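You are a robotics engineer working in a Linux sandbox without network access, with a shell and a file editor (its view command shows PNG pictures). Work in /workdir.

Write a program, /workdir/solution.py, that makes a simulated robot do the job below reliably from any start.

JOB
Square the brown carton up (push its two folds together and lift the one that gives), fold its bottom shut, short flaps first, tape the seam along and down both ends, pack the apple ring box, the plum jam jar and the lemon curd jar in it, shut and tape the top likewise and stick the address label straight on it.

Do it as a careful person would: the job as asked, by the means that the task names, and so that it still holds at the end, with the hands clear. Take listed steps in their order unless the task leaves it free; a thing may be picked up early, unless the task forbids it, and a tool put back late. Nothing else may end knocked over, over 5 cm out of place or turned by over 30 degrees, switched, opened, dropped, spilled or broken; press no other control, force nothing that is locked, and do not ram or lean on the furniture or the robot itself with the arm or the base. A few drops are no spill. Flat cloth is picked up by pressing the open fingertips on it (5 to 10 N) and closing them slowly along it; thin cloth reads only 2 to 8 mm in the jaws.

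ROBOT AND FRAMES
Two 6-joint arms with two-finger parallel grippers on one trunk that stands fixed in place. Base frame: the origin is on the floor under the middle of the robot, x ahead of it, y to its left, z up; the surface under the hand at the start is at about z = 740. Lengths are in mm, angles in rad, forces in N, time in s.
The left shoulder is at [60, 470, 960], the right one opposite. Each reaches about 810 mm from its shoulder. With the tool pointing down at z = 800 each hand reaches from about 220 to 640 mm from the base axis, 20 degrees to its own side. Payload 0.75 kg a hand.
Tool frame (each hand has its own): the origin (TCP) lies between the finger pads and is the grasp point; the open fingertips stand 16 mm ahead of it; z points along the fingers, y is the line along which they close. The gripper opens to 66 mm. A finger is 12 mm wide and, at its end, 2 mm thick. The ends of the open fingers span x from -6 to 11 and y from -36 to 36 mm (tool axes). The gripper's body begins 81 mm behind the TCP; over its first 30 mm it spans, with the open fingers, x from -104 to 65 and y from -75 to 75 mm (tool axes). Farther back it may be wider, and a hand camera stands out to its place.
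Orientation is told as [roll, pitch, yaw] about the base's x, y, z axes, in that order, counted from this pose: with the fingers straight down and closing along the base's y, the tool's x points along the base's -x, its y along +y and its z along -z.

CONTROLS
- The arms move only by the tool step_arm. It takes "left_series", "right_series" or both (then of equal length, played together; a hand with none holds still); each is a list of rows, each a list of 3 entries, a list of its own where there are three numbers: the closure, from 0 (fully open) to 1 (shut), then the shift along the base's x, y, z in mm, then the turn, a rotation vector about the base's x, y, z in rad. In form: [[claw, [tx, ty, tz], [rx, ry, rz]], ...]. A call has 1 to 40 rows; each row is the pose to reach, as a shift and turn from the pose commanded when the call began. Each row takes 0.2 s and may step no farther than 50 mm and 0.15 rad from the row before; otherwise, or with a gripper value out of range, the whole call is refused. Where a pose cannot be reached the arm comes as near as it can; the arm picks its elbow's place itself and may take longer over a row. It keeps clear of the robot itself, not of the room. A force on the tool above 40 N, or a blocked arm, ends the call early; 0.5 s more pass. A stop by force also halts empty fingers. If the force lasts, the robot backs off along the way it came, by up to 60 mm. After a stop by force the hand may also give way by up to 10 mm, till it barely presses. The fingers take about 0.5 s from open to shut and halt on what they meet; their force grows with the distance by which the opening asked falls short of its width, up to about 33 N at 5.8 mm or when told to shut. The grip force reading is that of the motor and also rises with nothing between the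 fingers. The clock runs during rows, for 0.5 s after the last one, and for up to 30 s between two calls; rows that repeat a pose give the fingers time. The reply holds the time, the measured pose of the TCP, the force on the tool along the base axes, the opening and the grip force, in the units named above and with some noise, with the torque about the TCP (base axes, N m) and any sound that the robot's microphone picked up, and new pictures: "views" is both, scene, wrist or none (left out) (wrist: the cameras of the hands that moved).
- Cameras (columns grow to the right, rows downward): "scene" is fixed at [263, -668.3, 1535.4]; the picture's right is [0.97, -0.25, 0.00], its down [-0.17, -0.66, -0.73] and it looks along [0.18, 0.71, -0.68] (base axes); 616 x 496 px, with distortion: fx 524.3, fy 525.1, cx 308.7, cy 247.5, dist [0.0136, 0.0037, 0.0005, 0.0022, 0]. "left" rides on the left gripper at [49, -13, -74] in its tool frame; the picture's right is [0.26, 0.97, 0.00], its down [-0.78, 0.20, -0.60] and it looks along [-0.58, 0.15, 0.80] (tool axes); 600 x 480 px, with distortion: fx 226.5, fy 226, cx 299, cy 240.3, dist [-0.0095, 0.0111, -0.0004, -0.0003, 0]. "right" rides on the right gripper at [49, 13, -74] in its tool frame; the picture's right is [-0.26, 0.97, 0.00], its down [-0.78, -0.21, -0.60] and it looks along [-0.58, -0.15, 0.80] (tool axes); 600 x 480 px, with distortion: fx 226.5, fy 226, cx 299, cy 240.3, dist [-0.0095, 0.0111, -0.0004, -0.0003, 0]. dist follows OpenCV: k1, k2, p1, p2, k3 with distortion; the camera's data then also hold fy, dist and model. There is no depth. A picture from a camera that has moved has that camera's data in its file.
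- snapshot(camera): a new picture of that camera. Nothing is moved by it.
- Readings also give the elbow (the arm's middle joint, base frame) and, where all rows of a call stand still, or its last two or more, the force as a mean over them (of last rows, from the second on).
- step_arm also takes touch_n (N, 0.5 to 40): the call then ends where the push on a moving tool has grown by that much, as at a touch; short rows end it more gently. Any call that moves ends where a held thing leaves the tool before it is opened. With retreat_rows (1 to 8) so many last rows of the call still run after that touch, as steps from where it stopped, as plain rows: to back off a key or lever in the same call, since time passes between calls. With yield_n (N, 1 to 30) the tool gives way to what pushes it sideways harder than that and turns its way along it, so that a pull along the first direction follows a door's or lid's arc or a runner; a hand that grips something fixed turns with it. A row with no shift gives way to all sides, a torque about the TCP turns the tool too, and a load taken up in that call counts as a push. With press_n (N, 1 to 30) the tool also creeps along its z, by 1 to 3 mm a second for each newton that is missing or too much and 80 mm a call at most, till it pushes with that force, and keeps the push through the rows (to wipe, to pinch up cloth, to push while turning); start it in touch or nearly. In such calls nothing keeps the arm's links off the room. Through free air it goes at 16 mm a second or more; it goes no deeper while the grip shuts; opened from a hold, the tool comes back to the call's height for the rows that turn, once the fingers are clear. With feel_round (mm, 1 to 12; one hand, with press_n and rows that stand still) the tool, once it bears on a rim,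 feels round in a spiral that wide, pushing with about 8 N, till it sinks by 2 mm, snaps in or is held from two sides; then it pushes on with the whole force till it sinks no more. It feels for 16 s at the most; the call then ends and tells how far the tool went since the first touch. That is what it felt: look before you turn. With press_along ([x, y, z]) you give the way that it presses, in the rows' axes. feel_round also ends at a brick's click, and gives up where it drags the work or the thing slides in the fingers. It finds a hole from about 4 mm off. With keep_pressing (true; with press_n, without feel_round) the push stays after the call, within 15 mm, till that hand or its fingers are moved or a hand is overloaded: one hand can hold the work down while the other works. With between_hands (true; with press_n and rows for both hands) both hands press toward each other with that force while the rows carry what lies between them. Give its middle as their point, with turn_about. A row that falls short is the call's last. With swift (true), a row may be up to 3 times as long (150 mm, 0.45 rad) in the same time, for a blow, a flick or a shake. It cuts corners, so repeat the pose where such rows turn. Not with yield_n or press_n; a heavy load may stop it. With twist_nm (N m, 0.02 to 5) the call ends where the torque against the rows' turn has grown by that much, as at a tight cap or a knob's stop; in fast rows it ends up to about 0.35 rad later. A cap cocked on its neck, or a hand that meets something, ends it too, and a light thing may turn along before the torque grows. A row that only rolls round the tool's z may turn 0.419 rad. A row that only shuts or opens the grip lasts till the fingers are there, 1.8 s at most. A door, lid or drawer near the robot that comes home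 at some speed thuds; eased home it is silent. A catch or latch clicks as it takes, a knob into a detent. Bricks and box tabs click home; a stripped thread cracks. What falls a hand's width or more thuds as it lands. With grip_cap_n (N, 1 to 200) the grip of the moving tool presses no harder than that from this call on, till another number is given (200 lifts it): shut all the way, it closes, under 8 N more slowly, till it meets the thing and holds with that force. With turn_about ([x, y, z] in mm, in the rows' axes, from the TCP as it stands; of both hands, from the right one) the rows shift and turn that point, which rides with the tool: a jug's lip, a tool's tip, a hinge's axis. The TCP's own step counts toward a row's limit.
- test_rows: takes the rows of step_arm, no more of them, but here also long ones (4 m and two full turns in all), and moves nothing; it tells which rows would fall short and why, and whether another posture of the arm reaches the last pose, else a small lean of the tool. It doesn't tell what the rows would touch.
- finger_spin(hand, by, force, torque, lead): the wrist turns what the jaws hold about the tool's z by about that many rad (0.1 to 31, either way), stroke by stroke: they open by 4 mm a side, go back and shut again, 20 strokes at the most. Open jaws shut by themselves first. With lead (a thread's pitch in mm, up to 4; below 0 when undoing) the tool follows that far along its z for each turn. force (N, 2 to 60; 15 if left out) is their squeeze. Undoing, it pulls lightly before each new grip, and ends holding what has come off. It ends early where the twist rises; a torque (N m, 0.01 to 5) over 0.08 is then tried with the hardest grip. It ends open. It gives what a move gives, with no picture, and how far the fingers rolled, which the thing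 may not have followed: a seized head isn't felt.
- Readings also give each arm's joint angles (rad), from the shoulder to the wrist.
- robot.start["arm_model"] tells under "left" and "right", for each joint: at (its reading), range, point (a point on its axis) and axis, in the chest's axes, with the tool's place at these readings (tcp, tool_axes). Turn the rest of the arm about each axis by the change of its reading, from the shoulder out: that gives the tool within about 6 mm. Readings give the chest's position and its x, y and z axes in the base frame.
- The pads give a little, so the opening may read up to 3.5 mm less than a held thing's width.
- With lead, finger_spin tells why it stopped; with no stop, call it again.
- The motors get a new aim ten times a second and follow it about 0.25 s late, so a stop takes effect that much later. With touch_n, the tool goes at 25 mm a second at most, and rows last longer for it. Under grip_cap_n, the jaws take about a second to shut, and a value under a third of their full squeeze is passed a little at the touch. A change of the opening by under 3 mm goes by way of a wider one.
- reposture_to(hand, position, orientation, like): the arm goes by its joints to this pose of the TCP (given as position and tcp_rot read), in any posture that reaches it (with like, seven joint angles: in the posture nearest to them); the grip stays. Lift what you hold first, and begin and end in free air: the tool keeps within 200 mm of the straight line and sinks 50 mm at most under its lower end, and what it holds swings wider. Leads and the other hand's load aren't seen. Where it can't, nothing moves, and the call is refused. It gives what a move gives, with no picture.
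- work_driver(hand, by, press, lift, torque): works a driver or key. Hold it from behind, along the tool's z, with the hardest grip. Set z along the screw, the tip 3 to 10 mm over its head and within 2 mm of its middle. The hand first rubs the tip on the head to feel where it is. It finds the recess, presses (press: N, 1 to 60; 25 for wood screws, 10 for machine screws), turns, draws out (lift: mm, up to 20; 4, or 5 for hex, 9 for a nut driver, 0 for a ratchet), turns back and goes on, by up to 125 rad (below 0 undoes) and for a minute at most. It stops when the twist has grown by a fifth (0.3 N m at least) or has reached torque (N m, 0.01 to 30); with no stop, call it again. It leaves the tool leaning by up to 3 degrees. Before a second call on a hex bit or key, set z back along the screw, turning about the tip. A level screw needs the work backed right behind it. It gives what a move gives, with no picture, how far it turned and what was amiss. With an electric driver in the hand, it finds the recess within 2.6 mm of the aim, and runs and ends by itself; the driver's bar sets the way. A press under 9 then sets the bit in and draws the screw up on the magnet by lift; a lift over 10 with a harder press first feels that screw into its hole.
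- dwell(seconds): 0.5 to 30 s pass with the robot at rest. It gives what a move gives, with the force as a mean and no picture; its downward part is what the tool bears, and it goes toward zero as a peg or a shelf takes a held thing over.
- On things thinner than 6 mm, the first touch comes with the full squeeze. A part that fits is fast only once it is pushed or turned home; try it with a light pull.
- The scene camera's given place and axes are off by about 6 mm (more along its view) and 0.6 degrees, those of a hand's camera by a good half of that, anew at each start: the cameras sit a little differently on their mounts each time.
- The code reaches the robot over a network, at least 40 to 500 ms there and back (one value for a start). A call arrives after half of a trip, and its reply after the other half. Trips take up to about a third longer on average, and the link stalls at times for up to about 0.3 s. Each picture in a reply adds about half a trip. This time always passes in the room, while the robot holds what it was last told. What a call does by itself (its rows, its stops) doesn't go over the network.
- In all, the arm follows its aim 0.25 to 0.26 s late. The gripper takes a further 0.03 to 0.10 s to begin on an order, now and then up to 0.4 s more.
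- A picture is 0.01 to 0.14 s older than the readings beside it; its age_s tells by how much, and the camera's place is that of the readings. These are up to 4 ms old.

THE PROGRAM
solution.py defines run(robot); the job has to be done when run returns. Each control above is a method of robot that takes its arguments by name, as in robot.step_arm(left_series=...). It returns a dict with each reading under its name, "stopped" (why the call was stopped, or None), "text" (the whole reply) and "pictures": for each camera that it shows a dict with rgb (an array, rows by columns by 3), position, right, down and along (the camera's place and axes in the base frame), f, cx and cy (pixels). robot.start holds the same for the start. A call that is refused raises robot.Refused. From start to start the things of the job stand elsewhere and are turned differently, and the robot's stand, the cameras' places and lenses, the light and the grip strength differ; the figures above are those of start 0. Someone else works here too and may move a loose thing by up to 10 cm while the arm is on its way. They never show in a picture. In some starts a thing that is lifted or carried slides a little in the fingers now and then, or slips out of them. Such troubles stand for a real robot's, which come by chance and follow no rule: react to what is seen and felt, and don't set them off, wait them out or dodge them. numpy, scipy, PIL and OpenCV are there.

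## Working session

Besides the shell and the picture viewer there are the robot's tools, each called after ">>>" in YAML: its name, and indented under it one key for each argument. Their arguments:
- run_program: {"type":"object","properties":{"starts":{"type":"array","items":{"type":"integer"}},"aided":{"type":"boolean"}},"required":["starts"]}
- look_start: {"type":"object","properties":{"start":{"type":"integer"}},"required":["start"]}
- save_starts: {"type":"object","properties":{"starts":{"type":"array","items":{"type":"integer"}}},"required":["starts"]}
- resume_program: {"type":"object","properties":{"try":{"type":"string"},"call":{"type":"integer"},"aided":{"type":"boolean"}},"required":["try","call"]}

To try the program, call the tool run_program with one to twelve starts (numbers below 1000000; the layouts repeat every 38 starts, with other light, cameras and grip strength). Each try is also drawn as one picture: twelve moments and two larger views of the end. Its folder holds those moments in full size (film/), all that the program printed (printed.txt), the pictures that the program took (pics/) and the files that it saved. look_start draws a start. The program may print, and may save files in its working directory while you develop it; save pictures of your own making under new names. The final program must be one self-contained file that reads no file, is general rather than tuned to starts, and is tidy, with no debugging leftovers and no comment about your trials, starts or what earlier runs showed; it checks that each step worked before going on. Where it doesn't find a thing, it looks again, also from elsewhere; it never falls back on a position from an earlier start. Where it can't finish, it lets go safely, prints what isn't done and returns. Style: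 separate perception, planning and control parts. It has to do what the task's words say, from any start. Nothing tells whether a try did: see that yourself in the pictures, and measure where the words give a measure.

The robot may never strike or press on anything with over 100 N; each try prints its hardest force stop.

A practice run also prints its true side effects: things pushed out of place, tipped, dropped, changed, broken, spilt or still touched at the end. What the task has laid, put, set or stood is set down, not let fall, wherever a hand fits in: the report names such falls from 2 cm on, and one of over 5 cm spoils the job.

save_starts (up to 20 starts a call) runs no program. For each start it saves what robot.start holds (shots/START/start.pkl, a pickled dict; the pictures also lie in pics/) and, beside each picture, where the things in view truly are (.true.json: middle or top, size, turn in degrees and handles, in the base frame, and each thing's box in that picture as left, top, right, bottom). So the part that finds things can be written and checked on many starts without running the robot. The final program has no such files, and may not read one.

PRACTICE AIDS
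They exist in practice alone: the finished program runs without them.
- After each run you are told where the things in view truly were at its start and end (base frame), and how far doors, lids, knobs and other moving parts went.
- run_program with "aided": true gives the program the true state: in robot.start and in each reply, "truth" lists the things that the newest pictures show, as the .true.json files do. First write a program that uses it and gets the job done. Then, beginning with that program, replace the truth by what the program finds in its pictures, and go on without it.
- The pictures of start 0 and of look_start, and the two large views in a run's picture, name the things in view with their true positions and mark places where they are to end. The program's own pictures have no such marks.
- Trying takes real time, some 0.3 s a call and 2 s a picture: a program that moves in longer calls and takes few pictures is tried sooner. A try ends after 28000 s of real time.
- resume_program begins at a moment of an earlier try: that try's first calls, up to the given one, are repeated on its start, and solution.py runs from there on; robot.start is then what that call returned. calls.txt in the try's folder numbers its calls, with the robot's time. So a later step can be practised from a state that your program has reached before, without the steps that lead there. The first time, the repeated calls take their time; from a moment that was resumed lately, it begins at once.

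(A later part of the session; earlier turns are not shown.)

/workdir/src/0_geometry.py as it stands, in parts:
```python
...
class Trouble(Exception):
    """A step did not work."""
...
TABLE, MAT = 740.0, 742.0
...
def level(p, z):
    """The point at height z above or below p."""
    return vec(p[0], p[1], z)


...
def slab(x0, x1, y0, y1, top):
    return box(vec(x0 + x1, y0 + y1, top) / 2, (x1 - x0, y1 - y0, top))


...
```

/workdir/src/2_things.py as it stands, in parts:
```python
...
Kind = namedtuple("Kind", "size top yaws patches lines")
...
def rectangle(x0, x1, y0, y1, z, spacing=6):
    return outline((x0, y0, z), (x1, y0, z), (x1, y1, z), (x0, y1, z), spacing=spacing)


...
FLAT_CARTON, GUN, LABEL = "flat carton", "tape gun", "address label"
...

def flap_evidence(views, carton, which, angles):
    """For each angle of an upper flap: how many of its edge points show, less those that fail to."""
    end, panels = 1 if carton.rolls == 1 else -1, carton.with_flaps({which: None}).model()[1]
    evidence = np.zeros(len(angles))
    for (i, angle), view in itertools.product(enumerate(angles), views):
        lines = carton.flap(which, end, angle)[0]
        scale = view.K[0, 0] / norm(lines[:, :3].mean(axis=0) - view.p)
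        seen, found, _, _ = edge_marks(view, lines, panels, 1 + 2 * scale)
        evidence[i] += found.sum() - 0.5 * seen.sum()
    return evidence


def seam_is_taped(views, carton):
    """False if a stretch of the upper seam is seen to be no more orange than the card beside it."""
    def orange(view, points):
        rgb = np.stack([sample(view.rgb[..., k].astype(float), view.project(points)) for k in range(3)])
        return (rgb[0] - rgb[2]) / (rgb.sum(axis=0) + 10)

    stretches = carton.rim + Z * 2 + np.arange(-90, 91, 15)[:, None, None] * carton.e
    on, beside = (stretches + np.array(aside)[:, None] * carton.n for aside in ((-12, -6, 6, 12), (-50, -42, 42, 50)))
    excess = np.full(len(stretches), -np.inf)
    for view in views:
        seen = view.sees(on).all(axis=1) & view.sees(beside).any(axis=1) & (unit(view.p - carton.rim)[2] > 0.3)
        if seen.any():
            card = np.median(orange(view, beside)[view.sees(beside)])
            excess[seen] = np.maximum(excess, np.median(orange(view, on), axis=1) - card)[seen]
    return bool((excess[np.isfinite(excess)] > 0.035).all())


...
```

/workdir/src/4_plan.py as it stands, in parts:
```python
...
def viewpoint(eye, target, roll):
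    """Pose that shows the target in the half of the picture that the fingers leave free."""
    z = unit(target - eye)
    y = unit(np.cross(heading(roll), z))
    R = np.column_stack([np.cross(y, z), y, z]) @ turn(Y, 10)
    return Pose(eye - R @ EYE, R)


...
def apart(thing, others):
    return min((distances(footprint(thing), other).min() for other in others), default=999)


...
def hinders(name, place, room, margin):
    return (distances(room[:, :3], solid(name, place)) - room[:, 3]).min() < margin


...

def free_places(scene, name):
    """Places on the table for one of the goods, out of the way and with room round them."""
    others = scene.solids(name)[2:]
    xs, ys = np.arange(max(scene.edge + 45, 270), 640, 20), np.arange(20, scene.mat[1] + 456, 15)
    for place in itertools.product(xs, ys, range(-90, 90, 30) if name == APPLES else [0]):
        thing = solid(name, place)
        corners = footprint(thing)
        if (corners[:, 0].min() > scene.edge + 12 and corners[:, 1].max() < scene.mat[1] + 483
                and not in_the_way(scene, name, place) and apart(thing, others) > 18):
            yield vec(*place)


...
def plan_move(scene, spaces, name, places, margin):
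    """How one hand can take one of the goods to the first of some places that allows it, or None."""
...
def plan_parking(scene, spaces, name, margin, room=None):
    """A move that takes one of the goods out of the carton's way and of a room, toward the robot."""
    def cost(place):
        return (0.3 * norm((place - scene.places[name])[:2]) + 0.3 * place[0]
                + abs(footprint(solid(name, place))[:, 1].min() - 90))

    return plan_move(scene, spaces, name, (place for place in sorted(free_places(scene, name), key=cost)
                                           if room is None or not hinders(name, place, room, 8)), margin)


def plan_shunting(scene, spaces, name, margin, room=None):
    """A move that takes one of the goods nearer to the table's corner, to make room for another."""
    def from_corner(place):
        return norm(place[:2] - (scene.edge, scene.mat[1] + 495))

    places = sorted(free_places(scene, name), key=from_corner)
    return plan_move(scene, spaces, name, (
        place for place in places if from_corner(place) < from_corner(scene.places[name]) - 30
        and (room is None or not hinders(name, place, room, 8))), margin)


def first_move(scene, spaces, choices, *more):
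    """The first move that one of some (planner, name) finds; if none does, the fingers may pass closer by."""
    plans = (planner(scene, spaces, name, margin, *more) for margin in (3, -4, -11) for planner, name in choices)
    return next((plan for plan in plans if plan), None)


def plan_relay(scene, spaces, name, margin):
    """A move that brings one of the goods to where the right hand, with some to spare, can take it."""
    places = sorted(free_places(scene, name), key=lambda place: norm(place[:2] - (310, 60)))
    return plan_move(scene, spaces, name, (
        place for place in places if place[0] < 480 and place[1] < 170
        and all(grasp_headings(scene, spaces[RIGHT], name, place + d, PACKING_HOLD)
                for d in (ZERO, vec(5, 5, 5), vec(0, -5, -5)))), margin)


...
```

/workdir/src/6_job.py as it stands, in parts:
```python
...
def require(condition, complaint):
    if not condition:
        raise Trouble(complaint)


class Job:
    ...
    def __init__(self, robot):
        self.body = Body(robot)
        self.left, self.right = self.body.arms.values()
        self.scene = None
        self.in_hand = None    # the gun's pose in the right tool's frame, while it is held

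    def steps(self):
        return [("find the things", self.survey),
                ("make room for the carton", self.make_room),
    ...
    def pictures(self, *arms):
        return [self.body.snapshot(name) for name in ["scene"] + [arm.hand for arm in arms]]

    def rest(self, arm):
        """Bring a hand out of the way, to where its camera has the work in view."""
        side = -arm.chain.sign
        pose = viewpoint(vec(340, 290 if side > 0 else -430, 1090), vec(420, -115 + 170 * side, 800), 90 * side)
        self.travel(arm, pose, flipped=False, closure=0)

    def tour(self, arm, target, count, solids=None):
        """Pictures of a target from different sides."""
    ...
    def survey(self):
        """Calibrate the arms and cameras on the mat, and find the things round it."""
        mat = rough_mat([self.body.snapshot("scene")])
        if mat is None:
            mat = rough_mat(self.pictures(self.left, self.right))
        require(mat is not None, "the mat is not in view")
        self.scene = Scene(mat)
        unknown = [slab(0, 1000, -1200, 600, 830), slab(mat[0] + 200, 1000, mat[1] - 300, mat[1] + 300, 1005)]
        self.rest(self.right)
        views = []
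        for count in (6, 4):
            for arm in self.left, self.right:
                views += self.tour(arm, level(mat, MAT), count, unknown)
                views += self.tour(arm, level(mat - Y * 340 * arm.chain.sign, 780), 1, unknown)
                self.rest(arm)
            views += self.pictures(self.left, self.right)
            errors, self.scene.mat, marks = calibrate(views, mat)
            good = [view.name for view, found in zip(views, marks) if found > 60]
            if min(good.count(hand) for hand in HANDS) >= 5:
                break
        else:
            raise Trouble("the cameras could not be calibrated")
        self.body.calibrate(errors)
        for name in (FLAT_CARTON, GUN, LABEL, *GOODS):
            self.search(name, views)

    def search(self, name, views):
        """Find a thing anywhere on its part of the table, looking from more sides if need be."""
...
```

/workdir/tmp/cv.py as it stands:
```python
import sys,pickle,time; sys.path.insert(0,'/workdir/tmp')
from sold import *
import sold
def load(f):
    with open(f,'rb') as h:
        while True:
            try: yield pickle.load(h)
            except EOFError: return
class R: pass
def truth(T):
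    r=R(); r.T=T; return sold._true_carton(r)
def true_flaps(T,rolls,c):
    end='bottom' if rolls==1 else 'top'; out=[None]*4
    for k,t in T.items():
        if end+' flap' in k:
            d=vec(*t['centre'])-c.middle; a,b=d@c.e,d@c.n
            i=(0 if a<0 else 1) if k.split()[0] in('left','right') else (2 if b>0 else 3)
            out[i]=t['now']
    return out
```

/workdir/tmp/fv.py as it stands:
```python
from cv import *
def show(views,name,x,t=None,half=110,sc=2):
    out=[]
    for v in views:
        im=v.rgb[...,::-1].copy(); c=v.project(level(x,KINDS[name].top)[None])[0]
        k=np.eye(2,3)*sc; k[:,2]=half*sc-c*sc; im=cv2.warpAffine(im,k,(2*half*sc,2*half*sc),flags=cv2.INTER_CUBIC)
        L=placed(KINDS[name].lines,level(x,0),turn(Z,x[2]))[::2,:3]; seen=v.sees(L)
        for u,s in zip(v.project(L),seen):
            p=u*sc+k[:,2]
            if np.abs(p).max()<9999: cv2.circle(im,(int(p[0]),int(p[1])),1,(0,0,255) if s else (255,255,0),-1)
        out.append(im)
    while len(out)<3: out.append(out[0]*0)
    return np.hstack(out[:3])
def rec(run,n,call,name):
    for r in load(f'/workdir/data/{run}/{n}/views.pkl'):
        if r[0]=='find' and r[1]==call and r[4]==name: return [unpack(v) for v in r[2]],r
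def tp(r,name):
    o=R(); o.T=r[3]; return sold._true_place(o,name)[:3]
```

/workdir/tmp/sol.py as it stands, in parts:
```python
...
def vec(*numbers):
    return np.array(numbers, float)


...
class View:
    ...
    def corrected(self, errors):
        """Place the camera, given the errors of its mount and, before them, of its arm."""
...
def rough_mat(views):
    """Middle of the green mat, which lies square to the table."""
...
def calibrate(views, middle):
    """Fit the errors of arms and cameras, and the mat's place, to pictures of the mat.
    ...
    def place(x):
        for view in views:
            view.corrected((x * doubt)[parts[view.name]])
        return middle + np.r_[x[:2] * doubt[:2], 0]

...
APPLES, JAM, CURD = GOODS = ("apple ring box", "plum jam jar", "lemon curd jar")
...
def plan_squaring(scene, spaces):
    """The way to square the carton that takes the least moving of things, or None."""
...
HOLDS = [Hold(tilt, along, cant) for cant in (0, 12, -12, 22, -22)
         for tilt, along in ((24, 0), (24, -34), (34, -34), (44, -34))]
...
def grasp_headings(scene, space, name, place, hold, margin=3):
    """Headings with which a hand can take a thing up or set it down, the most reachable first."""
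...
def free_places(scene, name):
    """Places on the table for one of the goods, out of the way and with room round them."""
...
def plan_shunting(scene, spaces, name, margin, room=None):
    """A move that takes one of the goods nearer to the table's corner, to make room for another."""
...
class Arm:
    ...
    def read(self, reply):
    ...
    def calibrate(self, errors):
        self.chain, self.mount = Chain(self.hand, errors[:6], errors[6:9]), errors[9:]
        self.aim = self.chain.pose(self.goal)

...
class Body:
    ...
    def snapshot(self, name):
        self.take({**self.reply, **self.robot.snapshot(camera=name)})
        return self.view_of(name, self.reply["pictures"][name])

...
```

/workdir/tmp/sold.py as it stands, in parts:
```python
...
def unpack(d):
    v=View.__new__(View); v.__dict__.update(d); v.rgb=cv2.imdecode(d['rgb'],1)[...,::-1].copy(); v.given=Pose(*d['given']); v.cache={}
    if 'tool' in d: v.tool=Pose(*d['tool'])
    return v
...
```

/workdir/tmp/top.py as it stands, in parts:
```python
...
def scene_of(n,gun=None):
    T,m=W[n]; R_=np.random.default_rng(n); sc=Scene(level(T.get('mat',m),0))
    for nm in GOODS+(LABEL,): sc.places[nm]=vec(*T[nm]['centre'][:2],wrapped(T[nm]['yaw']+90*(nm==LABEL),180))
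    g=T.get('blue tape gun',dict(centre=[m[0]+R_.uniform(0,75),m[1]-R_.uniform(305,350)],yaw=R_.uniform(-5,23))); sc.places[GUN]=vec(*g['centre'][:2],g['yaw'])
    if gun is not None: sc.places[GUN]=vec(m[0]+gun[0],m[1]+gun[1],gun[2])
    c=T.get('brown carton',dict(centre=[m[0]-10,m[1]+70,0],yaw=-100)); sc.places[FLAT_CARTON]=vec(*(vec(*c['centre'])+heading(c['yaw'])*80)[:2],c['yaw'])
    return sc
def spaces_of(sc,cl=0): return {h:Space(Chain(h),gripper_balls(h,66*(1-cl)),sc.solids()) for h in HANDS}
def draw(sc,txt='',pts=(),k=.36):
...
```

View /workdir/tmp/g.png

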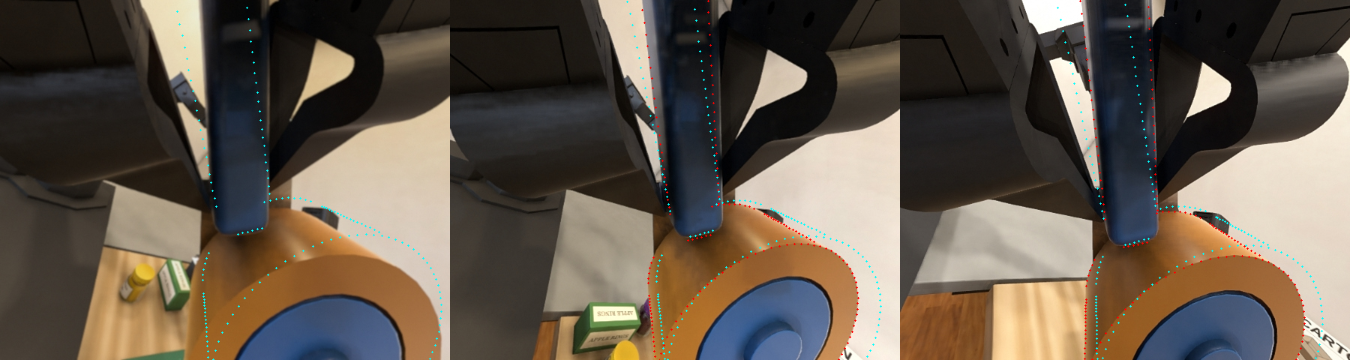

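```bash
cd /workdir && sed -n 1,110p src/2_things.py; sed -n '/^def find(/,/^class Carton/p' src/2_things.py; sed -n 1,60p dev/sim.py
```

```text
# =============================================================================
# Perception: things
# =============================================================================

Fit = namedtuple("Fit", "x share count")    # with the share and the count of edge points found
Kind = namedtuple("Kind", "size top yaws patches lines")


def outline(*corners, spacing=6):
    return np.vstack([dotted(corners[i - 1], corners[i], spacing) for i in range(len(corners))])


def rectangle(x0, x1, y0, y1, z, spacing=6):
    return outline((x0, y0, z), (x1, y0, z), (x1, y1, z), (x0, y1, z), spacing=spacing)


def circle(x, y, z, radius, spacing=4):
    angles = np.linspace(0, 360, int(2 * np.pi * radius / spacing), endpoint=False)
    return np.array([[*(vec(x, y, z) + radius * heading(a)), *heading(a + 90)] for a in angles])


def tints(view):
    """How well each pixel has each of the colours by which things are told apart."""
    def ramp(value, none, full):
        return np.clip((value - none) / (full - none), 0, 1)

    rgb = cv2.GaussianBlur(view.rgb, (3, 3), 0).astype(np.float32)
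    light = rgb.sum(axis=2)
    r, g, b = np.moveaxis(rgb, 2, 0) / (light + 10)
    light /= np.percentile(light[::8, ::8], 85)
    glaring_yellow = ramp(rgb[..., 1], 215, 235) * ramp(g - b, 0.07, 0.12) * ramp(g - b - 3 * (r - g), 0, 0.06)
    return {"green": ramp(g - r, 0.01, 0.06) * ramp(g - b, 0, 0.03),
            "purple": ramp(np.minimum(r, b) - g, 0.02, 0.08),
            "yellow": np.maximum(ramp(g - b, 0.17, 0.24) * ramp(2 * g - b - r, 0.04, 0.1), glaring_yellow)
            * ramp(r - g, -0.03, -0.005),
            "blue": ramp(b - r, 0.04, 0.12),
            "pale": ramp(light, 0.55, 0.8) * ramp(r - b, 0.15, 0.09),
            "dark": ramp(light, 0.6, 0.45) * ramp(r - b, 0.15, 0.09) * ramp(g - r, 0.09, 0.05)}


def jar(colour):
    return Kind((54, 54, 70), 810, [0], [(colour, 1.3, 0, 0, 34, 34), (colour, -0.8, 0, 0, 80, 80)],
                circle(0, 0, 810, 24.3, 3))


APPLES, JAM, CURD = GOODS = ("apple ring box", "plum jam jar", "lemon curd jar")
FLAT_CARTON, GUN, LABEL = "flat carton", "tape gun", "address label"
GUN_HEIGHT = 769.5
ROLLER = vec(139, -50.5, 0)    # the gun's axes: along the handle, away from the roller's side, across
KINDS = {    # patches: colour, weight, middle and size on the thing's top
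    JAM: jar("purple"),
    CURD: jar("yellow"),
    APPLES: Kind((115, 50, 62), 802, range(-90, 90, 6),
                 [("pale", 0.5, 0, 0, 98, 26), ("green", -0.3, 0, 0, 98, 26),
                  ("green", 0.3, 0, 21, 112, 7), ("green", 0.3, 0, -21, 112, 7)],
                 np.vstack([rectangle(-57, 57, -24.5, 24.5, 802), rectangle(-52, 52, -15.5, 15.5, 802)])),
    LABEL: Kind((114, 76, 75), 815, range(-66, 67, 6),
                [("pale", 0.5, 0, 0, 110, 72), ("dark", 0.2, 70, 0, 18, 100),
                 ("dark", 0.15, 26, 49, 100, 14), ("dark", 0.15, 26, -49, 100, 14)],
                rectangle(-57, 57, -38, 38, 815, 4)),
    GUN: Kind((307, 125, 58), 792, range(-180, 180, 6),
              [("blue", 0.5, 34, 10, 50, 50), ("blue", 0.5, -90, -16, 116, 16)],
              np.vstack([circle(34, 10, 793.7, 53.6), circle(34, 10, 793.7, 36.2), circle(139, -50.5, 794.8, 12),
                         rectangle(-154.4, -26, -26.4, -5.6, 783.1, 4)])),
    FLAT_CARTON: Kind((370, 256, 13), 752, range(-138, -41, 3), [],
                      np.vstack([dotted((x0, y0 * side, z), (x1, y1 * side, z)) for side in (1, -1)
                                 for x0, y0, x1, y1, z in (
                                     (-187, 0, -187, 44, 751), (187, 0, 187, 48, 754),
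                                     (-183, 50, -183, 124, 751), (183, 52, 183, 128, 755),
                                     (-183, 124, -28, 124, 753), (-22, 128, 183, 128, 755),
                                     (-27.5, 50, -27.5, 124, 754), (-22.5, 52, -22.5, 128, 755))])),
}


def from_above(views, z, middle, half, grain):
    """The tints on a level square, as a mean over the views, and the points that they belong to."""
    steps = np.arange(-half, half + 1, grain)
    points = level(middle, z) + steps[:, None, None] * X + steps[None, :, None] * Y
    sums, weights = {}, 0
    for view in views:
        uv = np.float32(view.project(points))
        weight = view.sees(points) * (view.K[0, 0] / np.linalg.norm(points - view.p, axis=2)
                                      * np.clip(unit_rows(view.p - points)[..., 2], 0, 1) ** 2)
        weights = weights + weight
        for name, image in tints(view).items():
            sums[name] = sums.get(name, 0) + weight * cv2.remap(image, uv, None, cv2.INTER_LINEAR)
    return {name: total / (weights + 0.01) for name, total in sums.items()}, weights > 0, points


def best_match(layers, patches, yaws, points):
    """Place (x, y, yaw) and score of the best match of coloured patches to a view from above."""
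    grain = points[1, 0, 0] - points[0, 0, 0]
    reach = max(np.hypot(abs(x) + length / 2, abs(y) + width / 2) for _, _, x, y, length, width in patches)
    steps = np.arange(-int(reach / grain), int(reach / grain) + 1) * grain
    best = (None, -1)
    for yaw in yaws:
        u, v = (steps[:, None] * d[0] + steps[None, :] * d[1] for d in (heading(yaw), heading(yaw + 90)))
        score = 0
        for colour, weight, x, y, length, width in patches:
            kernel = (np.clip((length / 2 - abs(u - x)) / grain + 0.5, 0, 1)
                      * np.clip((width / 2 - abs(v - y)) / grain + 0.5, 0, 1))
            score = score + cv2.filter2D(layers[colour], -1, kernel * weight / kernel.sum(),
                                         borderType=cv2.BORDER_CONSTANT)
        at = np.unravel_index(score.argmax(), score.shape)
        best = max(best, (np.r_[points[at][:2], yaw], score[at]), key=lambda option: option[1])
    return best


def find(views, name, middle, half, mat):
    """Place (x, y, yaw) of a thing that rests within half of a middle, or None."""
    def model(x):
        return placed(kind.lines, level(x, 0), turn(Z, x[2])), ()

    kind = KINDS[name]
    layers, seen, points = from_above(views, kind.top, middle, half + max(kind.size) / 2, 3 + half // 150)
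    patches = kind.patches
    if name == FLAT_CARTON:
        on_mat = (np.abs(points - mat)[..., :2] < MAT_HALF - 8).all(axis=2)
        layers["cover"] = seen * (on_mat * (1 - layers["green"]) - layers["green"])
        patches = [("cover", 1, 0, 0, 370, 254)]
    x, score = best_match(layers, patches, kind.yaws, points)
    if score < 0.45:
        return None
    x = slide(views, *model(x), x, 12, 5 * (len(kind.yaws) > 1))
    found = fit(views, model, x, vec(10, 10, 5))
    return found.x if found.share > 0.4 and found.count > 20 else None


NEAR_FLAP, FAR_FLAP, LEFT_FLAP, RIGHT_FLAP = range(4)
OPEN, SHUT = (0,) * 4, (90,) * 4


class Carton(namedtuple("Carton", "x y yaw skew rolls bottom top")):
"""offline kinematic dry run of the whole job over layouts: python3 dev/sim.py [layouts] ; V=1 verbose"""
import sys,os,traceback; sys.path.insert(0,'/workdir/tmp')
import sol as S, pickle, numpy as np, time
from sol import *
np.set_printoptions(precision=0,suppress=True,linewidth=200)
W=pickle.load(open('/workdir/data/layouts.pkl','rb')); VERB=int(os.environ.get('V',0))
class Robot:
    class Refused(Exception): pass
    def reposture_to(s,**k): s.jumps+=1; raise s.Refused()
def where():
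    return '/'.join('%s:%d'%(f.name,f.lineno) for f in traceback.extract_stack() if f.filename.endswith('sol.py') and f.lineno>JOB0)[-60:]
JOB0=[i for i,l in enumerate(open('/workdir/tmp/sol.py')) if l.startswith('class Job')][0]
def dry(n,jit=0):
    T,m=W[n]; r=Robot(); r.jumps=0; r.start=pickle.load(open(f'/workdir/shots/{n}/start.pkl','rb')); j=Job(r); b=j.body; clock=[0,0]; low={}; notes=[]; rng=np.random.default_rng(jit)
    def send(rows):
        k=len(next(iter(rows.values()))); clock[0]+=.2*k+.8; Q={h:np.array([x.goal for x in rows[h]]) if h in rows else np.tile(a.goal,(k,1)) for h,a in b.arms.items()}
        B={h:a.chain.balls(Q[h],a.shape(rows[h][-1].closure if h in rows else None)) for h,a in b.arms.items()}
        d=(np.linalg.norm(B[LEFT][0][:,:,None]-B[RIGHT][0][:,None],axis=3)-B[LEFT][1][:,None]-B[RIGHT][1]).min(); D={'arms':d}
        for h in rows:
            a=b.arms[h]; P,rad=B[h]; keep=np.r_[np.ones(10,bool),a.shape()[:,2]<-20] ; keep[28:]=False
            D[h[0]+'-plat']=Space(a.chain,a.shape(),[]).clearance(Q[h]).min()-8
            if j.scene:
                D[h[0]+'-leaf']=(distances(P,j.scene.furniture[2])-rad).min()
                D[h[0]+'-table']=(distances(P,j.scene.furniture[0])-rad)[:,keep].min()
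                for nm,pl in j.scene.places.items():
                    if nm!=FLAT_CARTON and not(nm==GUN and (j.in_hand or 'gun' in where())) and not(nm in GOODS and 'pick' in where()) and not (nm==LABEL and 'label' in where()): D[h[0]+'-'+nm[:5]]=min((distances(P,x)-rad).min() for x in (gun_parts(pl) if nm==GUN else [solid(nm,pl)]))
                c=j.scene.carton
                if c and c.rolls and 'fold' not in where() and 'put_in' not in where(): D[h[0]+'-cart']=(distances(P,c.solid)-rad)[:,keep].min()
            if 'travel' not in where(): D[h[0]+'-room']=min(min(a.chain.room(q),abs(q[4])-.17) for q in Q[h])*100-1
            a.command,a.closure,a.goal,a.way,a.push=rows[h][-1]; a.q=a.goal; a.gap=66*(1-a.closure)
            if a.closure==1 and ('pick' in where() or len(a.held)): a.gap=48 if j.in_hand is None else 22
        if 'roll_along' in where() or 'roll_to' in where(): b.sounds.append('rip')
        if VERB>1: print(where(),{k:round(v) for k,v in D.items() if v<20},*[np.degrees(Q[h][-1]) for h in rows])
        for k,v in D.items():
            if v<3 and v<low.get(k,(99,))[0]: low[k]=(v,where().split('/')[-1])
    b.send=send
    def req(c,t):
        if 'no free' in t or 'reach' in t or 'cannot' in t or 'no room' in t: REQ(c,t)
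    S.require=req
    lf=j.lift_fold
    def survey():
        R_=np.random.default_rng(n+100*jit)
        j.scene=sc=Scene(level(T.get('mat',m),0))
        for nm in GOODS+(LABEL,): sc.places[nm]=vec(*T[nm]['centre'][:2],wrapped(T[nm]['yaw']+90*(nm==LABEL),180))
        g=T.get('blue tape gun',dict(centre=[m[0]+R_.uniform(0,75),m[1]-R_.uniform(305,350)],yaw=R_.uniform(-5,23))); sc.places[GUN]=vec(*g['centre'][:2],g['yaw'])
        c=T.get('brown carton',dict(centre=[m[0]-10,m[1]+70,0],yaw=-100)); sc.places[FLAT_CARTON]=vec(*(vec(*c['centre'])+heading(c['yaw'])*80)[:2],c['yaw'])
        j.rest(j.right); j.rest(j.left)
    j.survey=survey
    def look(*a,**k): clock[1]+=2; return 0
    def lookc(*a,**k):
        clock[1]+=3; c=j.scene.carton
        if jit and 'centre' in where() and 'reach' not in where() and norm(c[:3]-j.scene.spot(c.rolls))<1: d=rng.uniform(-1,1,3)*(16,16,5); j.scene.carton=c._replace(x=c.x+d[0],y=c.y+d[1],yaw=c.yaw+d[2])
        return 0
    S.seam_is_taped=lambda *a:True; j.pictures=lambda *a:[]; j.look_again=look; j.look_at_carton=lookc; j.look_at_gun=lambda:True
    for nm in('move','slide_flat_carton'):
        def wrap(f,nm=nm):
            def g(*a):
                p=dict(j.scene.places); f(*a); k=a[0].name if nm=='move' else FLAT_CARTON; notes.append('%s%s>%s%s'%(k[:4],p[k],j.scene.places[k],a[0].hand[0]+str(HOLDS.index(a[0].hold)) if nm=='move' else str(a[1] or '')))
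            return g
        setattr(j,nm,wrap(getattr(j,nm)))
```

```bash
cd /workdir && W=170 tmp/L 068_start52 '> fold_near' | awk '/> fold_left/{exit} {print}' | sed -e 's/fold_[a-z_]*:[0-9]* //' -e 's/ g[0-9]*//g' -e 's/share.*O)//' | sed -n '2p;9,26p'; echo;  W=170 tmp/L 068_start62 '> fold_near' | awk '/> fold_left/{exit} {print}' | sed -e 's/fold_[a-z_]*:[0-9]* //' -e 's/ g[0-9]*//g' -e 's/share.*O)//' | sed -n '2p;12,26p'
```

```text
 carton #129 24 [386 -127 -18 -2] moved [-3 -2 -1] err [ 0.7 -5.  -1. ] 
 #136 l[323 -132 938] m[4 3 -4] F[-8 9 8] r[426 -166 961] m[-2 2 1] F[6 -1 3]
 #137 l[340 -123 908] m[-10 -7 6] F[-1 3 18] r[426 -160 964] m[5 -6 2] F[5 2 2]
 #138 l[340 -123 908] m[-10 -7 6] F[-1 3 17] r[441 -165 982] m[7 -6 3] F[-5 -3 -2]
 < fold_near_flap  [368 -116 871 -18 90] lb=11 rb=103 bt=2
 > fold_far_flap #138 t=333
 carton #141 24 [361 -115 -17 -4] moved [-25 12 2] err [-7.4  0.   1.4]  lb=11 rb=103 bt=2
 carton #141 45 [356 -114 -17 -3] moved [-30 13 1] err [-12.4   1.1   0.8]  lb=11 rb=103 bt=2
 #142 l[340 -123 908] m[-10 -6 6] F[0 3 17] r[456 -174 984] m[1 -0 -0] F[-4 -3 -1]
 #143 l[340 -123 908] m[-10 -6 6] F[-2 2 18] r[448 -171 983] m[-2 0 1] F[6 3 1]
 #144 l[340 -123 908] m[-10 -6 6] F[-0 3 18] r[426 -161 982] m[8 -6 1] F[5 3 0]
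 #145 l[340 -123 906] m[-10 -6 7] F[0 -0 16] r[419 -163 978] m[-1 1 -0] F[5 3 1]
 #146 l[340 -124 906] m[-10 -6 7] F[-0 -1 16] r[410 -162 970] m[-6 5 -2] F[2 -1 4]
 #147 l[340 -123 906] m[-10 -6 7] F[1 -1 16] r[398 -157 957] m[-4 3 -2] F[3 -1 5]
 #148 l[340 -123 906] m[-10 -6 7] F[-0 -1 18] r[386 -151 939] m[-0 -0 1] F[2 -2 7]
 #149 l[340 -123 906] m[-10 -6 7] F[1 -0 17] r[382 -149 926] m[0 -0 -0] F[2 0 6]
 #150 l[340 -123 906] m[-10 -6 7] F[0 -0 17] r[377 -152 901] m[4 3 11] F[4 1 5]
 #151 l[310 -115 946] m[-8 -5 3] F[2 -7 -3] r[375 -151 900] m[6 2 12] F[2 0 6]
 #152 l[243 -93 988] m[-8 -5 1] F[0 -7 -1] r[375 -151 900] m[6 2 12] F[1 0 5]

 carton #124 24 [395 -126 -17 -0] moved [1 -0 0] err [-7.3  1.   0.2] 
 < fold_near_flap  [380 -116 871 -17 90] lb=8 rb=113 bt=2
 > fold_far_flap #133 t=363
 carton #136 24 [377 -118 -17 0] moved [-18 7 0] err [-3.4 -1.7  0.1]  lb=8 rb=114 bt=2
 #137 l[344 -123 900] m[-5 -6 14] F[-1 0 13] r[449 -164 982] m[-0 0 1] F[6 4 1]
 #138 l[344 -123 900] m[-5 -6 14] F[-0 1 13] r[439 -161 983] m[-2 0 1] F[7 4 1]
 #139 l[344 -123 899] m[-5 -6 14] F[-2 3 12] r[422 -153 983] m[4 -4 0] F[6 3 -1]
 #140 l[344 -123 899] m[-5 -6 14] F[-1 2 13] r[412 -155 980] m[-2 3 -3] F[6 2 2]
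 #141 l[345 -123 899] m[-6 -7 15] F[-0 2 12] r[398 -149 970] m[-1 1 -2] F[3 -2 5]
 #142 l[345 -123 899] m[-6 -6 15] F[-0 3 13] r[384 -144 953] m[1 -0 2] F[0 -2 3]
 #143 l[345 -123 899] m[-6 -6 15] F[-1 2 14] r[378 -142 940] m[-1 0 -1] F[1 -0 5]
 #144 l[345 -123 899] m[-6 -6 15] F[-2 2 13] r[375 -141 926] m[-2 0 -1] F[3 1 5]
 #145 l[345 -123 899] m[-6 -6 15] F[-1 3 12] r[370 -145 903] m[3 4 9] F[2 -0 8]
 #146 l[319 -116 944] m[-8 -4 4] F[2 -6 -2] r[366 -143 900] m[7 3 12] F[1 0 5]
 #147 l[247 -100 987] m[-4 0 1] F[1 -6 -0] r[366 -144 899] m[7 3 12] F[1 1 5]
 < fold_far_flap  [374 -116 871 -19 90] lb=108 rb=100
```

```bash
cd /workdir && W=150 tmp/L 068_start61 | grep -v "^ #" | sed 's/ (.*//' | sed -n '3,40p' | cut -c1-140; cd tmp; python3 - <<'E'
from cv import *
for r in load('/workdir/data/068/61/views.pkl'):
    t=r[3].get(JAM); print(r[1],t and (t['centre'],t['seen']),end='; ')
E
```

```text
 cal [ 537.3 -295.1    0. ] [175, 133, 145, 116, 167, 75, 113, 181, 146, 214, 203, 149, 193, 33, 234, 79, 207]
 find #38 flat carton [516 -295 -90] err [-6.1  1.8  0. ] true [522 -297 -90 744 0]
 find #38 tape gun [549 -606 10] err [-1.7  1.9  0.3] true [551 -608 10 769 0]
 find #38 address label [627 90 -0] err [-4.9  1.8 -0.1] true [632 88 0 815 0]
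 find #38 apple ring box [595 -60 -7] err [-4.5  3.1  0.6] true [599 -63 172 772 2]
 find #38 plum jam jar [535 157 -0] err [-4.8  1.6  0. ] true [540 155 -87 775 0]
 find #38 lemon curd jar [394 160 -0] err [-4.7  1.9  0. ] true [399 158 -88 775 0]
< survey  [522 -297 748 -90 0] lw=2
== 1 make room for the carton #38 t=84 real=148
> make_room #38 t=84
 > move #38 t=84 
 > pick #38 t=84 left plum jam jar -40 
 find #42 plum jam jar [535 157 -0] err [-4.7  2.   0. ] true [540 155 -87 775 0]
 find #52 plum jam jar False err False true [454 105 -92 775 0]
 find #52 plum jam jar [449 105 -0] err [-4.7  0.3 -0. ] true [454 105 -92 775 0]
 < pick False [522 -297 748 -90 0] lw=2
 < move  [522 -297 748 -90 0] lw=2
FAIL the apple ring box cannot be moved out of the way make_room:1838/require:1595
38 ([540.0, 155.0, 775.0], True); 42 ([540.0, 155.0, 775.0], True); 52 ([454.0, 105.0, 775.0], True); 52 ([454.0, 105.0, 775.0], True); 
```

```bash
cd /workdir && W=190 tmp/L 068_start61 '> pick' | head -12; sed -n '38,53p' runs/068_start61/calls.txt | paste -sd';'
```

```text
 > pick #38 t=84 left plum jam jar -40 
 find #42 plum jam jar [535 157 -0] err [-4.7  2.   0. ] true [540 155 -87 775 0]
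 #43 pick:1738 l[544 151 817] m[-1 1 2] F[0 0 2] g66 r[368 -419 997] m[-1 1 -5] F[-1 -0 -1] g66
 #44 settle:1412 l[541 151 815] m[1 0 4] F[6 -3 -2] g66 r[368 -419 997] m[-1 1 -5] F[-1 0 -1] g66
 #45 settle:1412 l[542 150 820] m[0 1 -2] F[3 -2 -2] g66 r[368 -419 997] m[-1 1 -5] F[-1 0 -1] g66
 #46 pick:1740 l[543 150 794] m[-1 1 -5] F[-0 -1 2] g66 r[368 -419 997] m[-1 2 -5] F[-0 -0 -2] g66
 #47 pick:1741 l[543 150 793] m[-1 1 -4] F[-1 1 1] g0 r[368 -419 997] m[-1 2 -5] F[-0 -0 0] g66
 #48 pick:1746 l[543 151 820] m[-1 0 -2] F[0 -1 -3] g0 r[369 -419 997] m[-1 2 -5] F[0 -0 -1] g66
 #49 pick:1749 l[544 151 822] m[-2 0 -4] F[3 -3 -3] g66 r[369 -419 997] m[-1 2 -5] F[-1 -1 -0] g66
 #50 pick:1750 l[542 152 861] m[1 -1 -2] F[2 0 -3] g66 r[369 -419 997] m[-2 2 -5] F[0 -0 -1] g66
 find #52 plum jam jar False err False true [454 105 -92 775 0]
 find #52 plum jam jar [449 105 -0] err [-4.7  0.3 -0. ] true [454 105 -92 775 0]
38 84.7 s snapshot;39 115.7 s step_arm;40 121.3 s step_arm;41 121.3 s snapshot;42 121.5 s snapshot;43 123.5 s step_arm;44 124.5 s step_arm;45 125.5 s step_arm;46 127.3 s step_arm;47 129.3 s step_arm;48 130.9 s step_arm;49 132.5 s step_arm;50 133.7 s step_arm;51 133.7 s snapshot;52 133.8 s snapshot;53 141.8 s snapshot
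```

```bash
cd /workdir/tmp && cat > p61.py <<'E'
from top import *
np.set_printoptions(precision=0,suppress=True)
sc=scene_of(23); sc.places[JAM]=vec(449,105,0); sp=spaces_of(sc)
fp=list(free_places(sc,APPLES)); print(len(fp),{k:v for k,v in sc.places.items()})
print([(h,i) for i,hold in enumerate(HOLDS) for h in HANDS if grasp_headings(sc,sp[h],APPLES,sc.places[APPLES],hold,3)])
pl=plan_squaring(sc,spaces_of(sc,.4)); print(pl.place,pl.hindering)
ims=[draw(sc,'apple',fp)]
for nm in JAM,CURD:
    fp=list(free_places(sc,nm)); ims.append(draw(sc,nm,fp)); print(nm,len(fp),plan_shunting(sc,sp,nm,3,pl.room))
cv2.imwrite('g.png',np.hstack(ims))
E
python3 p61.py
```

```text
6 {'apple ring box': array([599., -63.,  -8.]), 'plum jam jar': array([449., 105.,   0.]), 'lemon curd jar': array([399., 158., -88.]), 'address label': array([632.,  88.,   0.]), 'tape gun': array([ 551., -608.,   10.]), 'flat carton': array([ 522., -297.,  -90.])}
[('right', 2), ('right', 3), ('right', 4), ('right', 5), ('right', 6), ('right', 7), ('right', 12), ('right', 13), ('right', 14), ('right', 15)]
[ 440. -214.  -90.] ['apple ring box']
plum jam jar 50 None
lemon curd jar 10 None
```

View /workdir/tmp/g.png

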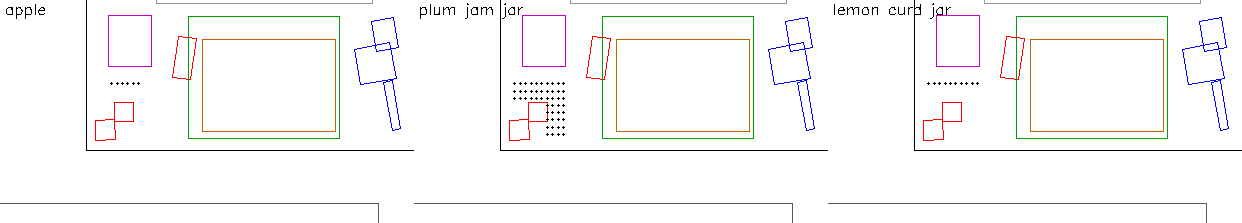

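```bash
cd /workdir && cp -r src tmp/src_068 && python3 - <<'E'
def sub(path,*pairs):
    s=open(path).read()
    for a,b in pairs:
        assert s.count(a)==1,(s.count(a),a)
        s=s.replace(a,b)
    open(path,'w').write(s)
def cut(path,start,end,new):
    s=open(path).read(); a=s.index(start); b=s.index(end,a); open(path,'w').write(s[:a]+new+s[b:])

T='src/2_things.py'
cut(T,'def flap_evidence','def seam_is_taped','')
sub(T,('FLAT_CARTON, GUN, LABEL = "flat carton", "tape gun", "address label"','FLAT_CARTON, GUN, LABEL, STUCK_LABEL = "flat carton", "tape gun", "address label", "stuck label"'),
('''    GUN: Kind((307''','''    STUCK_LABEL: Kind((114, 76, 0), 843, range(-90, 90, 6),
                      [("pale", 1.5, 0, 0, 110, 72), ("pale", -0.9, 0, 0, 134, 96)], rectangle(-57, 57, -38, 38, 843, 4)),
    GUN: Kind((307'''))

P='src/4_plan.py'
sub(P,('''def free_places(scene, name):
    """Places on the table for one of the goods, out of the way and with room round them."""''','''def free_places(scene, name, margin):
    """Places on the table for one of the goods, out of the way and with room round them for the fingers."""'''),
('np.arange(20, scene.mat[1] + 456, 15)','np.arange(30, scene.mat[1] + 456, 12)'),
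('apart(thing, others) > 18:','apart(thing, others) > 15 + margin:') if False else ('apart(thing, others) > 18)','apart(thing, others) > 15 + margin)'),
('sorted(free_places(scene, name), key=cost)','sorted(free_places(scene, name, margin), key=cost)'),
('places = sorted(free_places(scene, name), key=lambda place','places = sorted(free_places(scene, name, margin), key=lambda place'))
cut(P,'def plan_shunting','def first_move','''def plan_shunting(scene, spaces, name, margin, room=None):
    """A move that takes one of the goods farther from where the right hand can park another."""
    def away(place):
        return place[1] + 0.5 * abs(place[0] - scene.edge - 70)

    places = sorted(free_places(scene, name, margin), key=away, reverse=True)
    return plan_move(scene, spaces, name, (
        place for place in places if away(place) > away(scene.places[name]) + 30
        and (room is None or not hinders(name, place, room, 8))), margin)


''')

J='src/6_job.py'
sub(J,('''        self.in_hand = None    # the gun's pose in the right tool's frame, while it is held
''','''        self.in_hand = None    # the gun's pose in the right tool's frame, while it is held
        self.gun_home = None   # the place to which the gun goes back
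        self.taken = None      # the arm that holds any other thing, and the pose at which it took it
'''),
('''        """Bring a hand out of the way, to where its camera has the work in view."""
        side = -arm.chain.sign
        pose = viewpoint(vec(340, 290 if side > 0 else -430, 1090), vec(420, -115 + 170 * side, 800), 90 * side)
''','''        """Draw a hand back to where it hides nothing and its camera has the work in view."""
        side = -arm.chain.sign
        pose = viewpoint(vec(105, -25 + 245 * side, 1085), vec(410, -90 + 100 * side, 820), -90 * side)
'''))
cut(J,'        mat = rough_mat([self.body.snapshot("scene")])','        self.body.calibrate(errors)','''        views = self.pictures()
        for arm in self.right, self.left:
            self.rest(arm)
        views += self.pictures()
        for count in (6, 4):
            mat = rough_mat(views)
            if mat is None:
                mat = rough_mat(self.pictures(self.left, self.right))
            require(mat is not None, "the mat is not in view")
            unknown = [slab(0, 1000, -1200, 600, 830), slab(mat[0] + 200, 1000, mat[1] - 300, mat[1] + 300, 1005)]
            for arm in self.left, self.right:
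                views += self.tour(arm, level(mat, MAT), count, unknown)
                views += self.tour(arm, level(mat - Y * 340 * arm.chain.sign, 780), 1, unknown)
                self.rest(arm)
            errors, self.scene.mat, marks = calibrate(views, mat)
            good = [view.name for view, found in zip(views, marks) if found > 60]
            if min(good.count(hand) for hand in HANDS) >= 5:
                break
        else:
            raise Trouble("the cameras could not be calibrated")
''')
sub(J,('self.search(name, views)\n\n    def search','self.search(name, views[1:])\n\n    def search'))
E
sed -n 1,30p src/0_geometry.py | tail -16; python3 - <<'E'
import pickle,numpy as np
P=np.array([[*s['left_position'],*s['right_position']] for n in range(38) for s in [pickle.load(open(f'/workdir/shots/{n}/start.pkl','rb'))]]); print(P.min(0),P.max(0))
E
```

```text
from scipy.spatial.transform import Rotation


class Trouble(Exception):
    """A step did not work."""


class Unreachable(Trouble):
    """The arm cannot get there."""


class Stopped(Trouble):
    """The robot ended a move early."""


# =============================================================================
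[ 266.2   50.9  962.9  258.3 -271.4  973. ] [ 426.7  683.9 1104.5  404.8  -30.  1098.7]
```

```bash
cd /workdir/tmp && cat > rm.py <<'E'
from fv import *
for n in (40,45,46,51,52,57,61,62,66,69):
  r=[r for r in load(f'/workdir/data/068/{n}/views.pkl') if r[0]=='find' and len(r[2])>5][0]
  V=[unpack(v) for v in r[2]]; m0=r[5][2]
  for v in V: v.corrected(np.zeros(15 if v.name in HANDS else 6))
  print(n,(rough_mat(V)-m0)[:2],end='; ')
E
python3 rm.py
```

```text
40 [-2.7  5.3]; 45 [-9.9 14.2]; 46 [2.9 6.8]; 51 [-4.1  5.7]; 52 [25. 27.]; 57 [3.8 3.8]; 61 [ 6.7 -4.9]; 62 [ 11.6 -15.6]; 66 [ -2.8 -13.3]; 69 [-4.  18.2]; 
```

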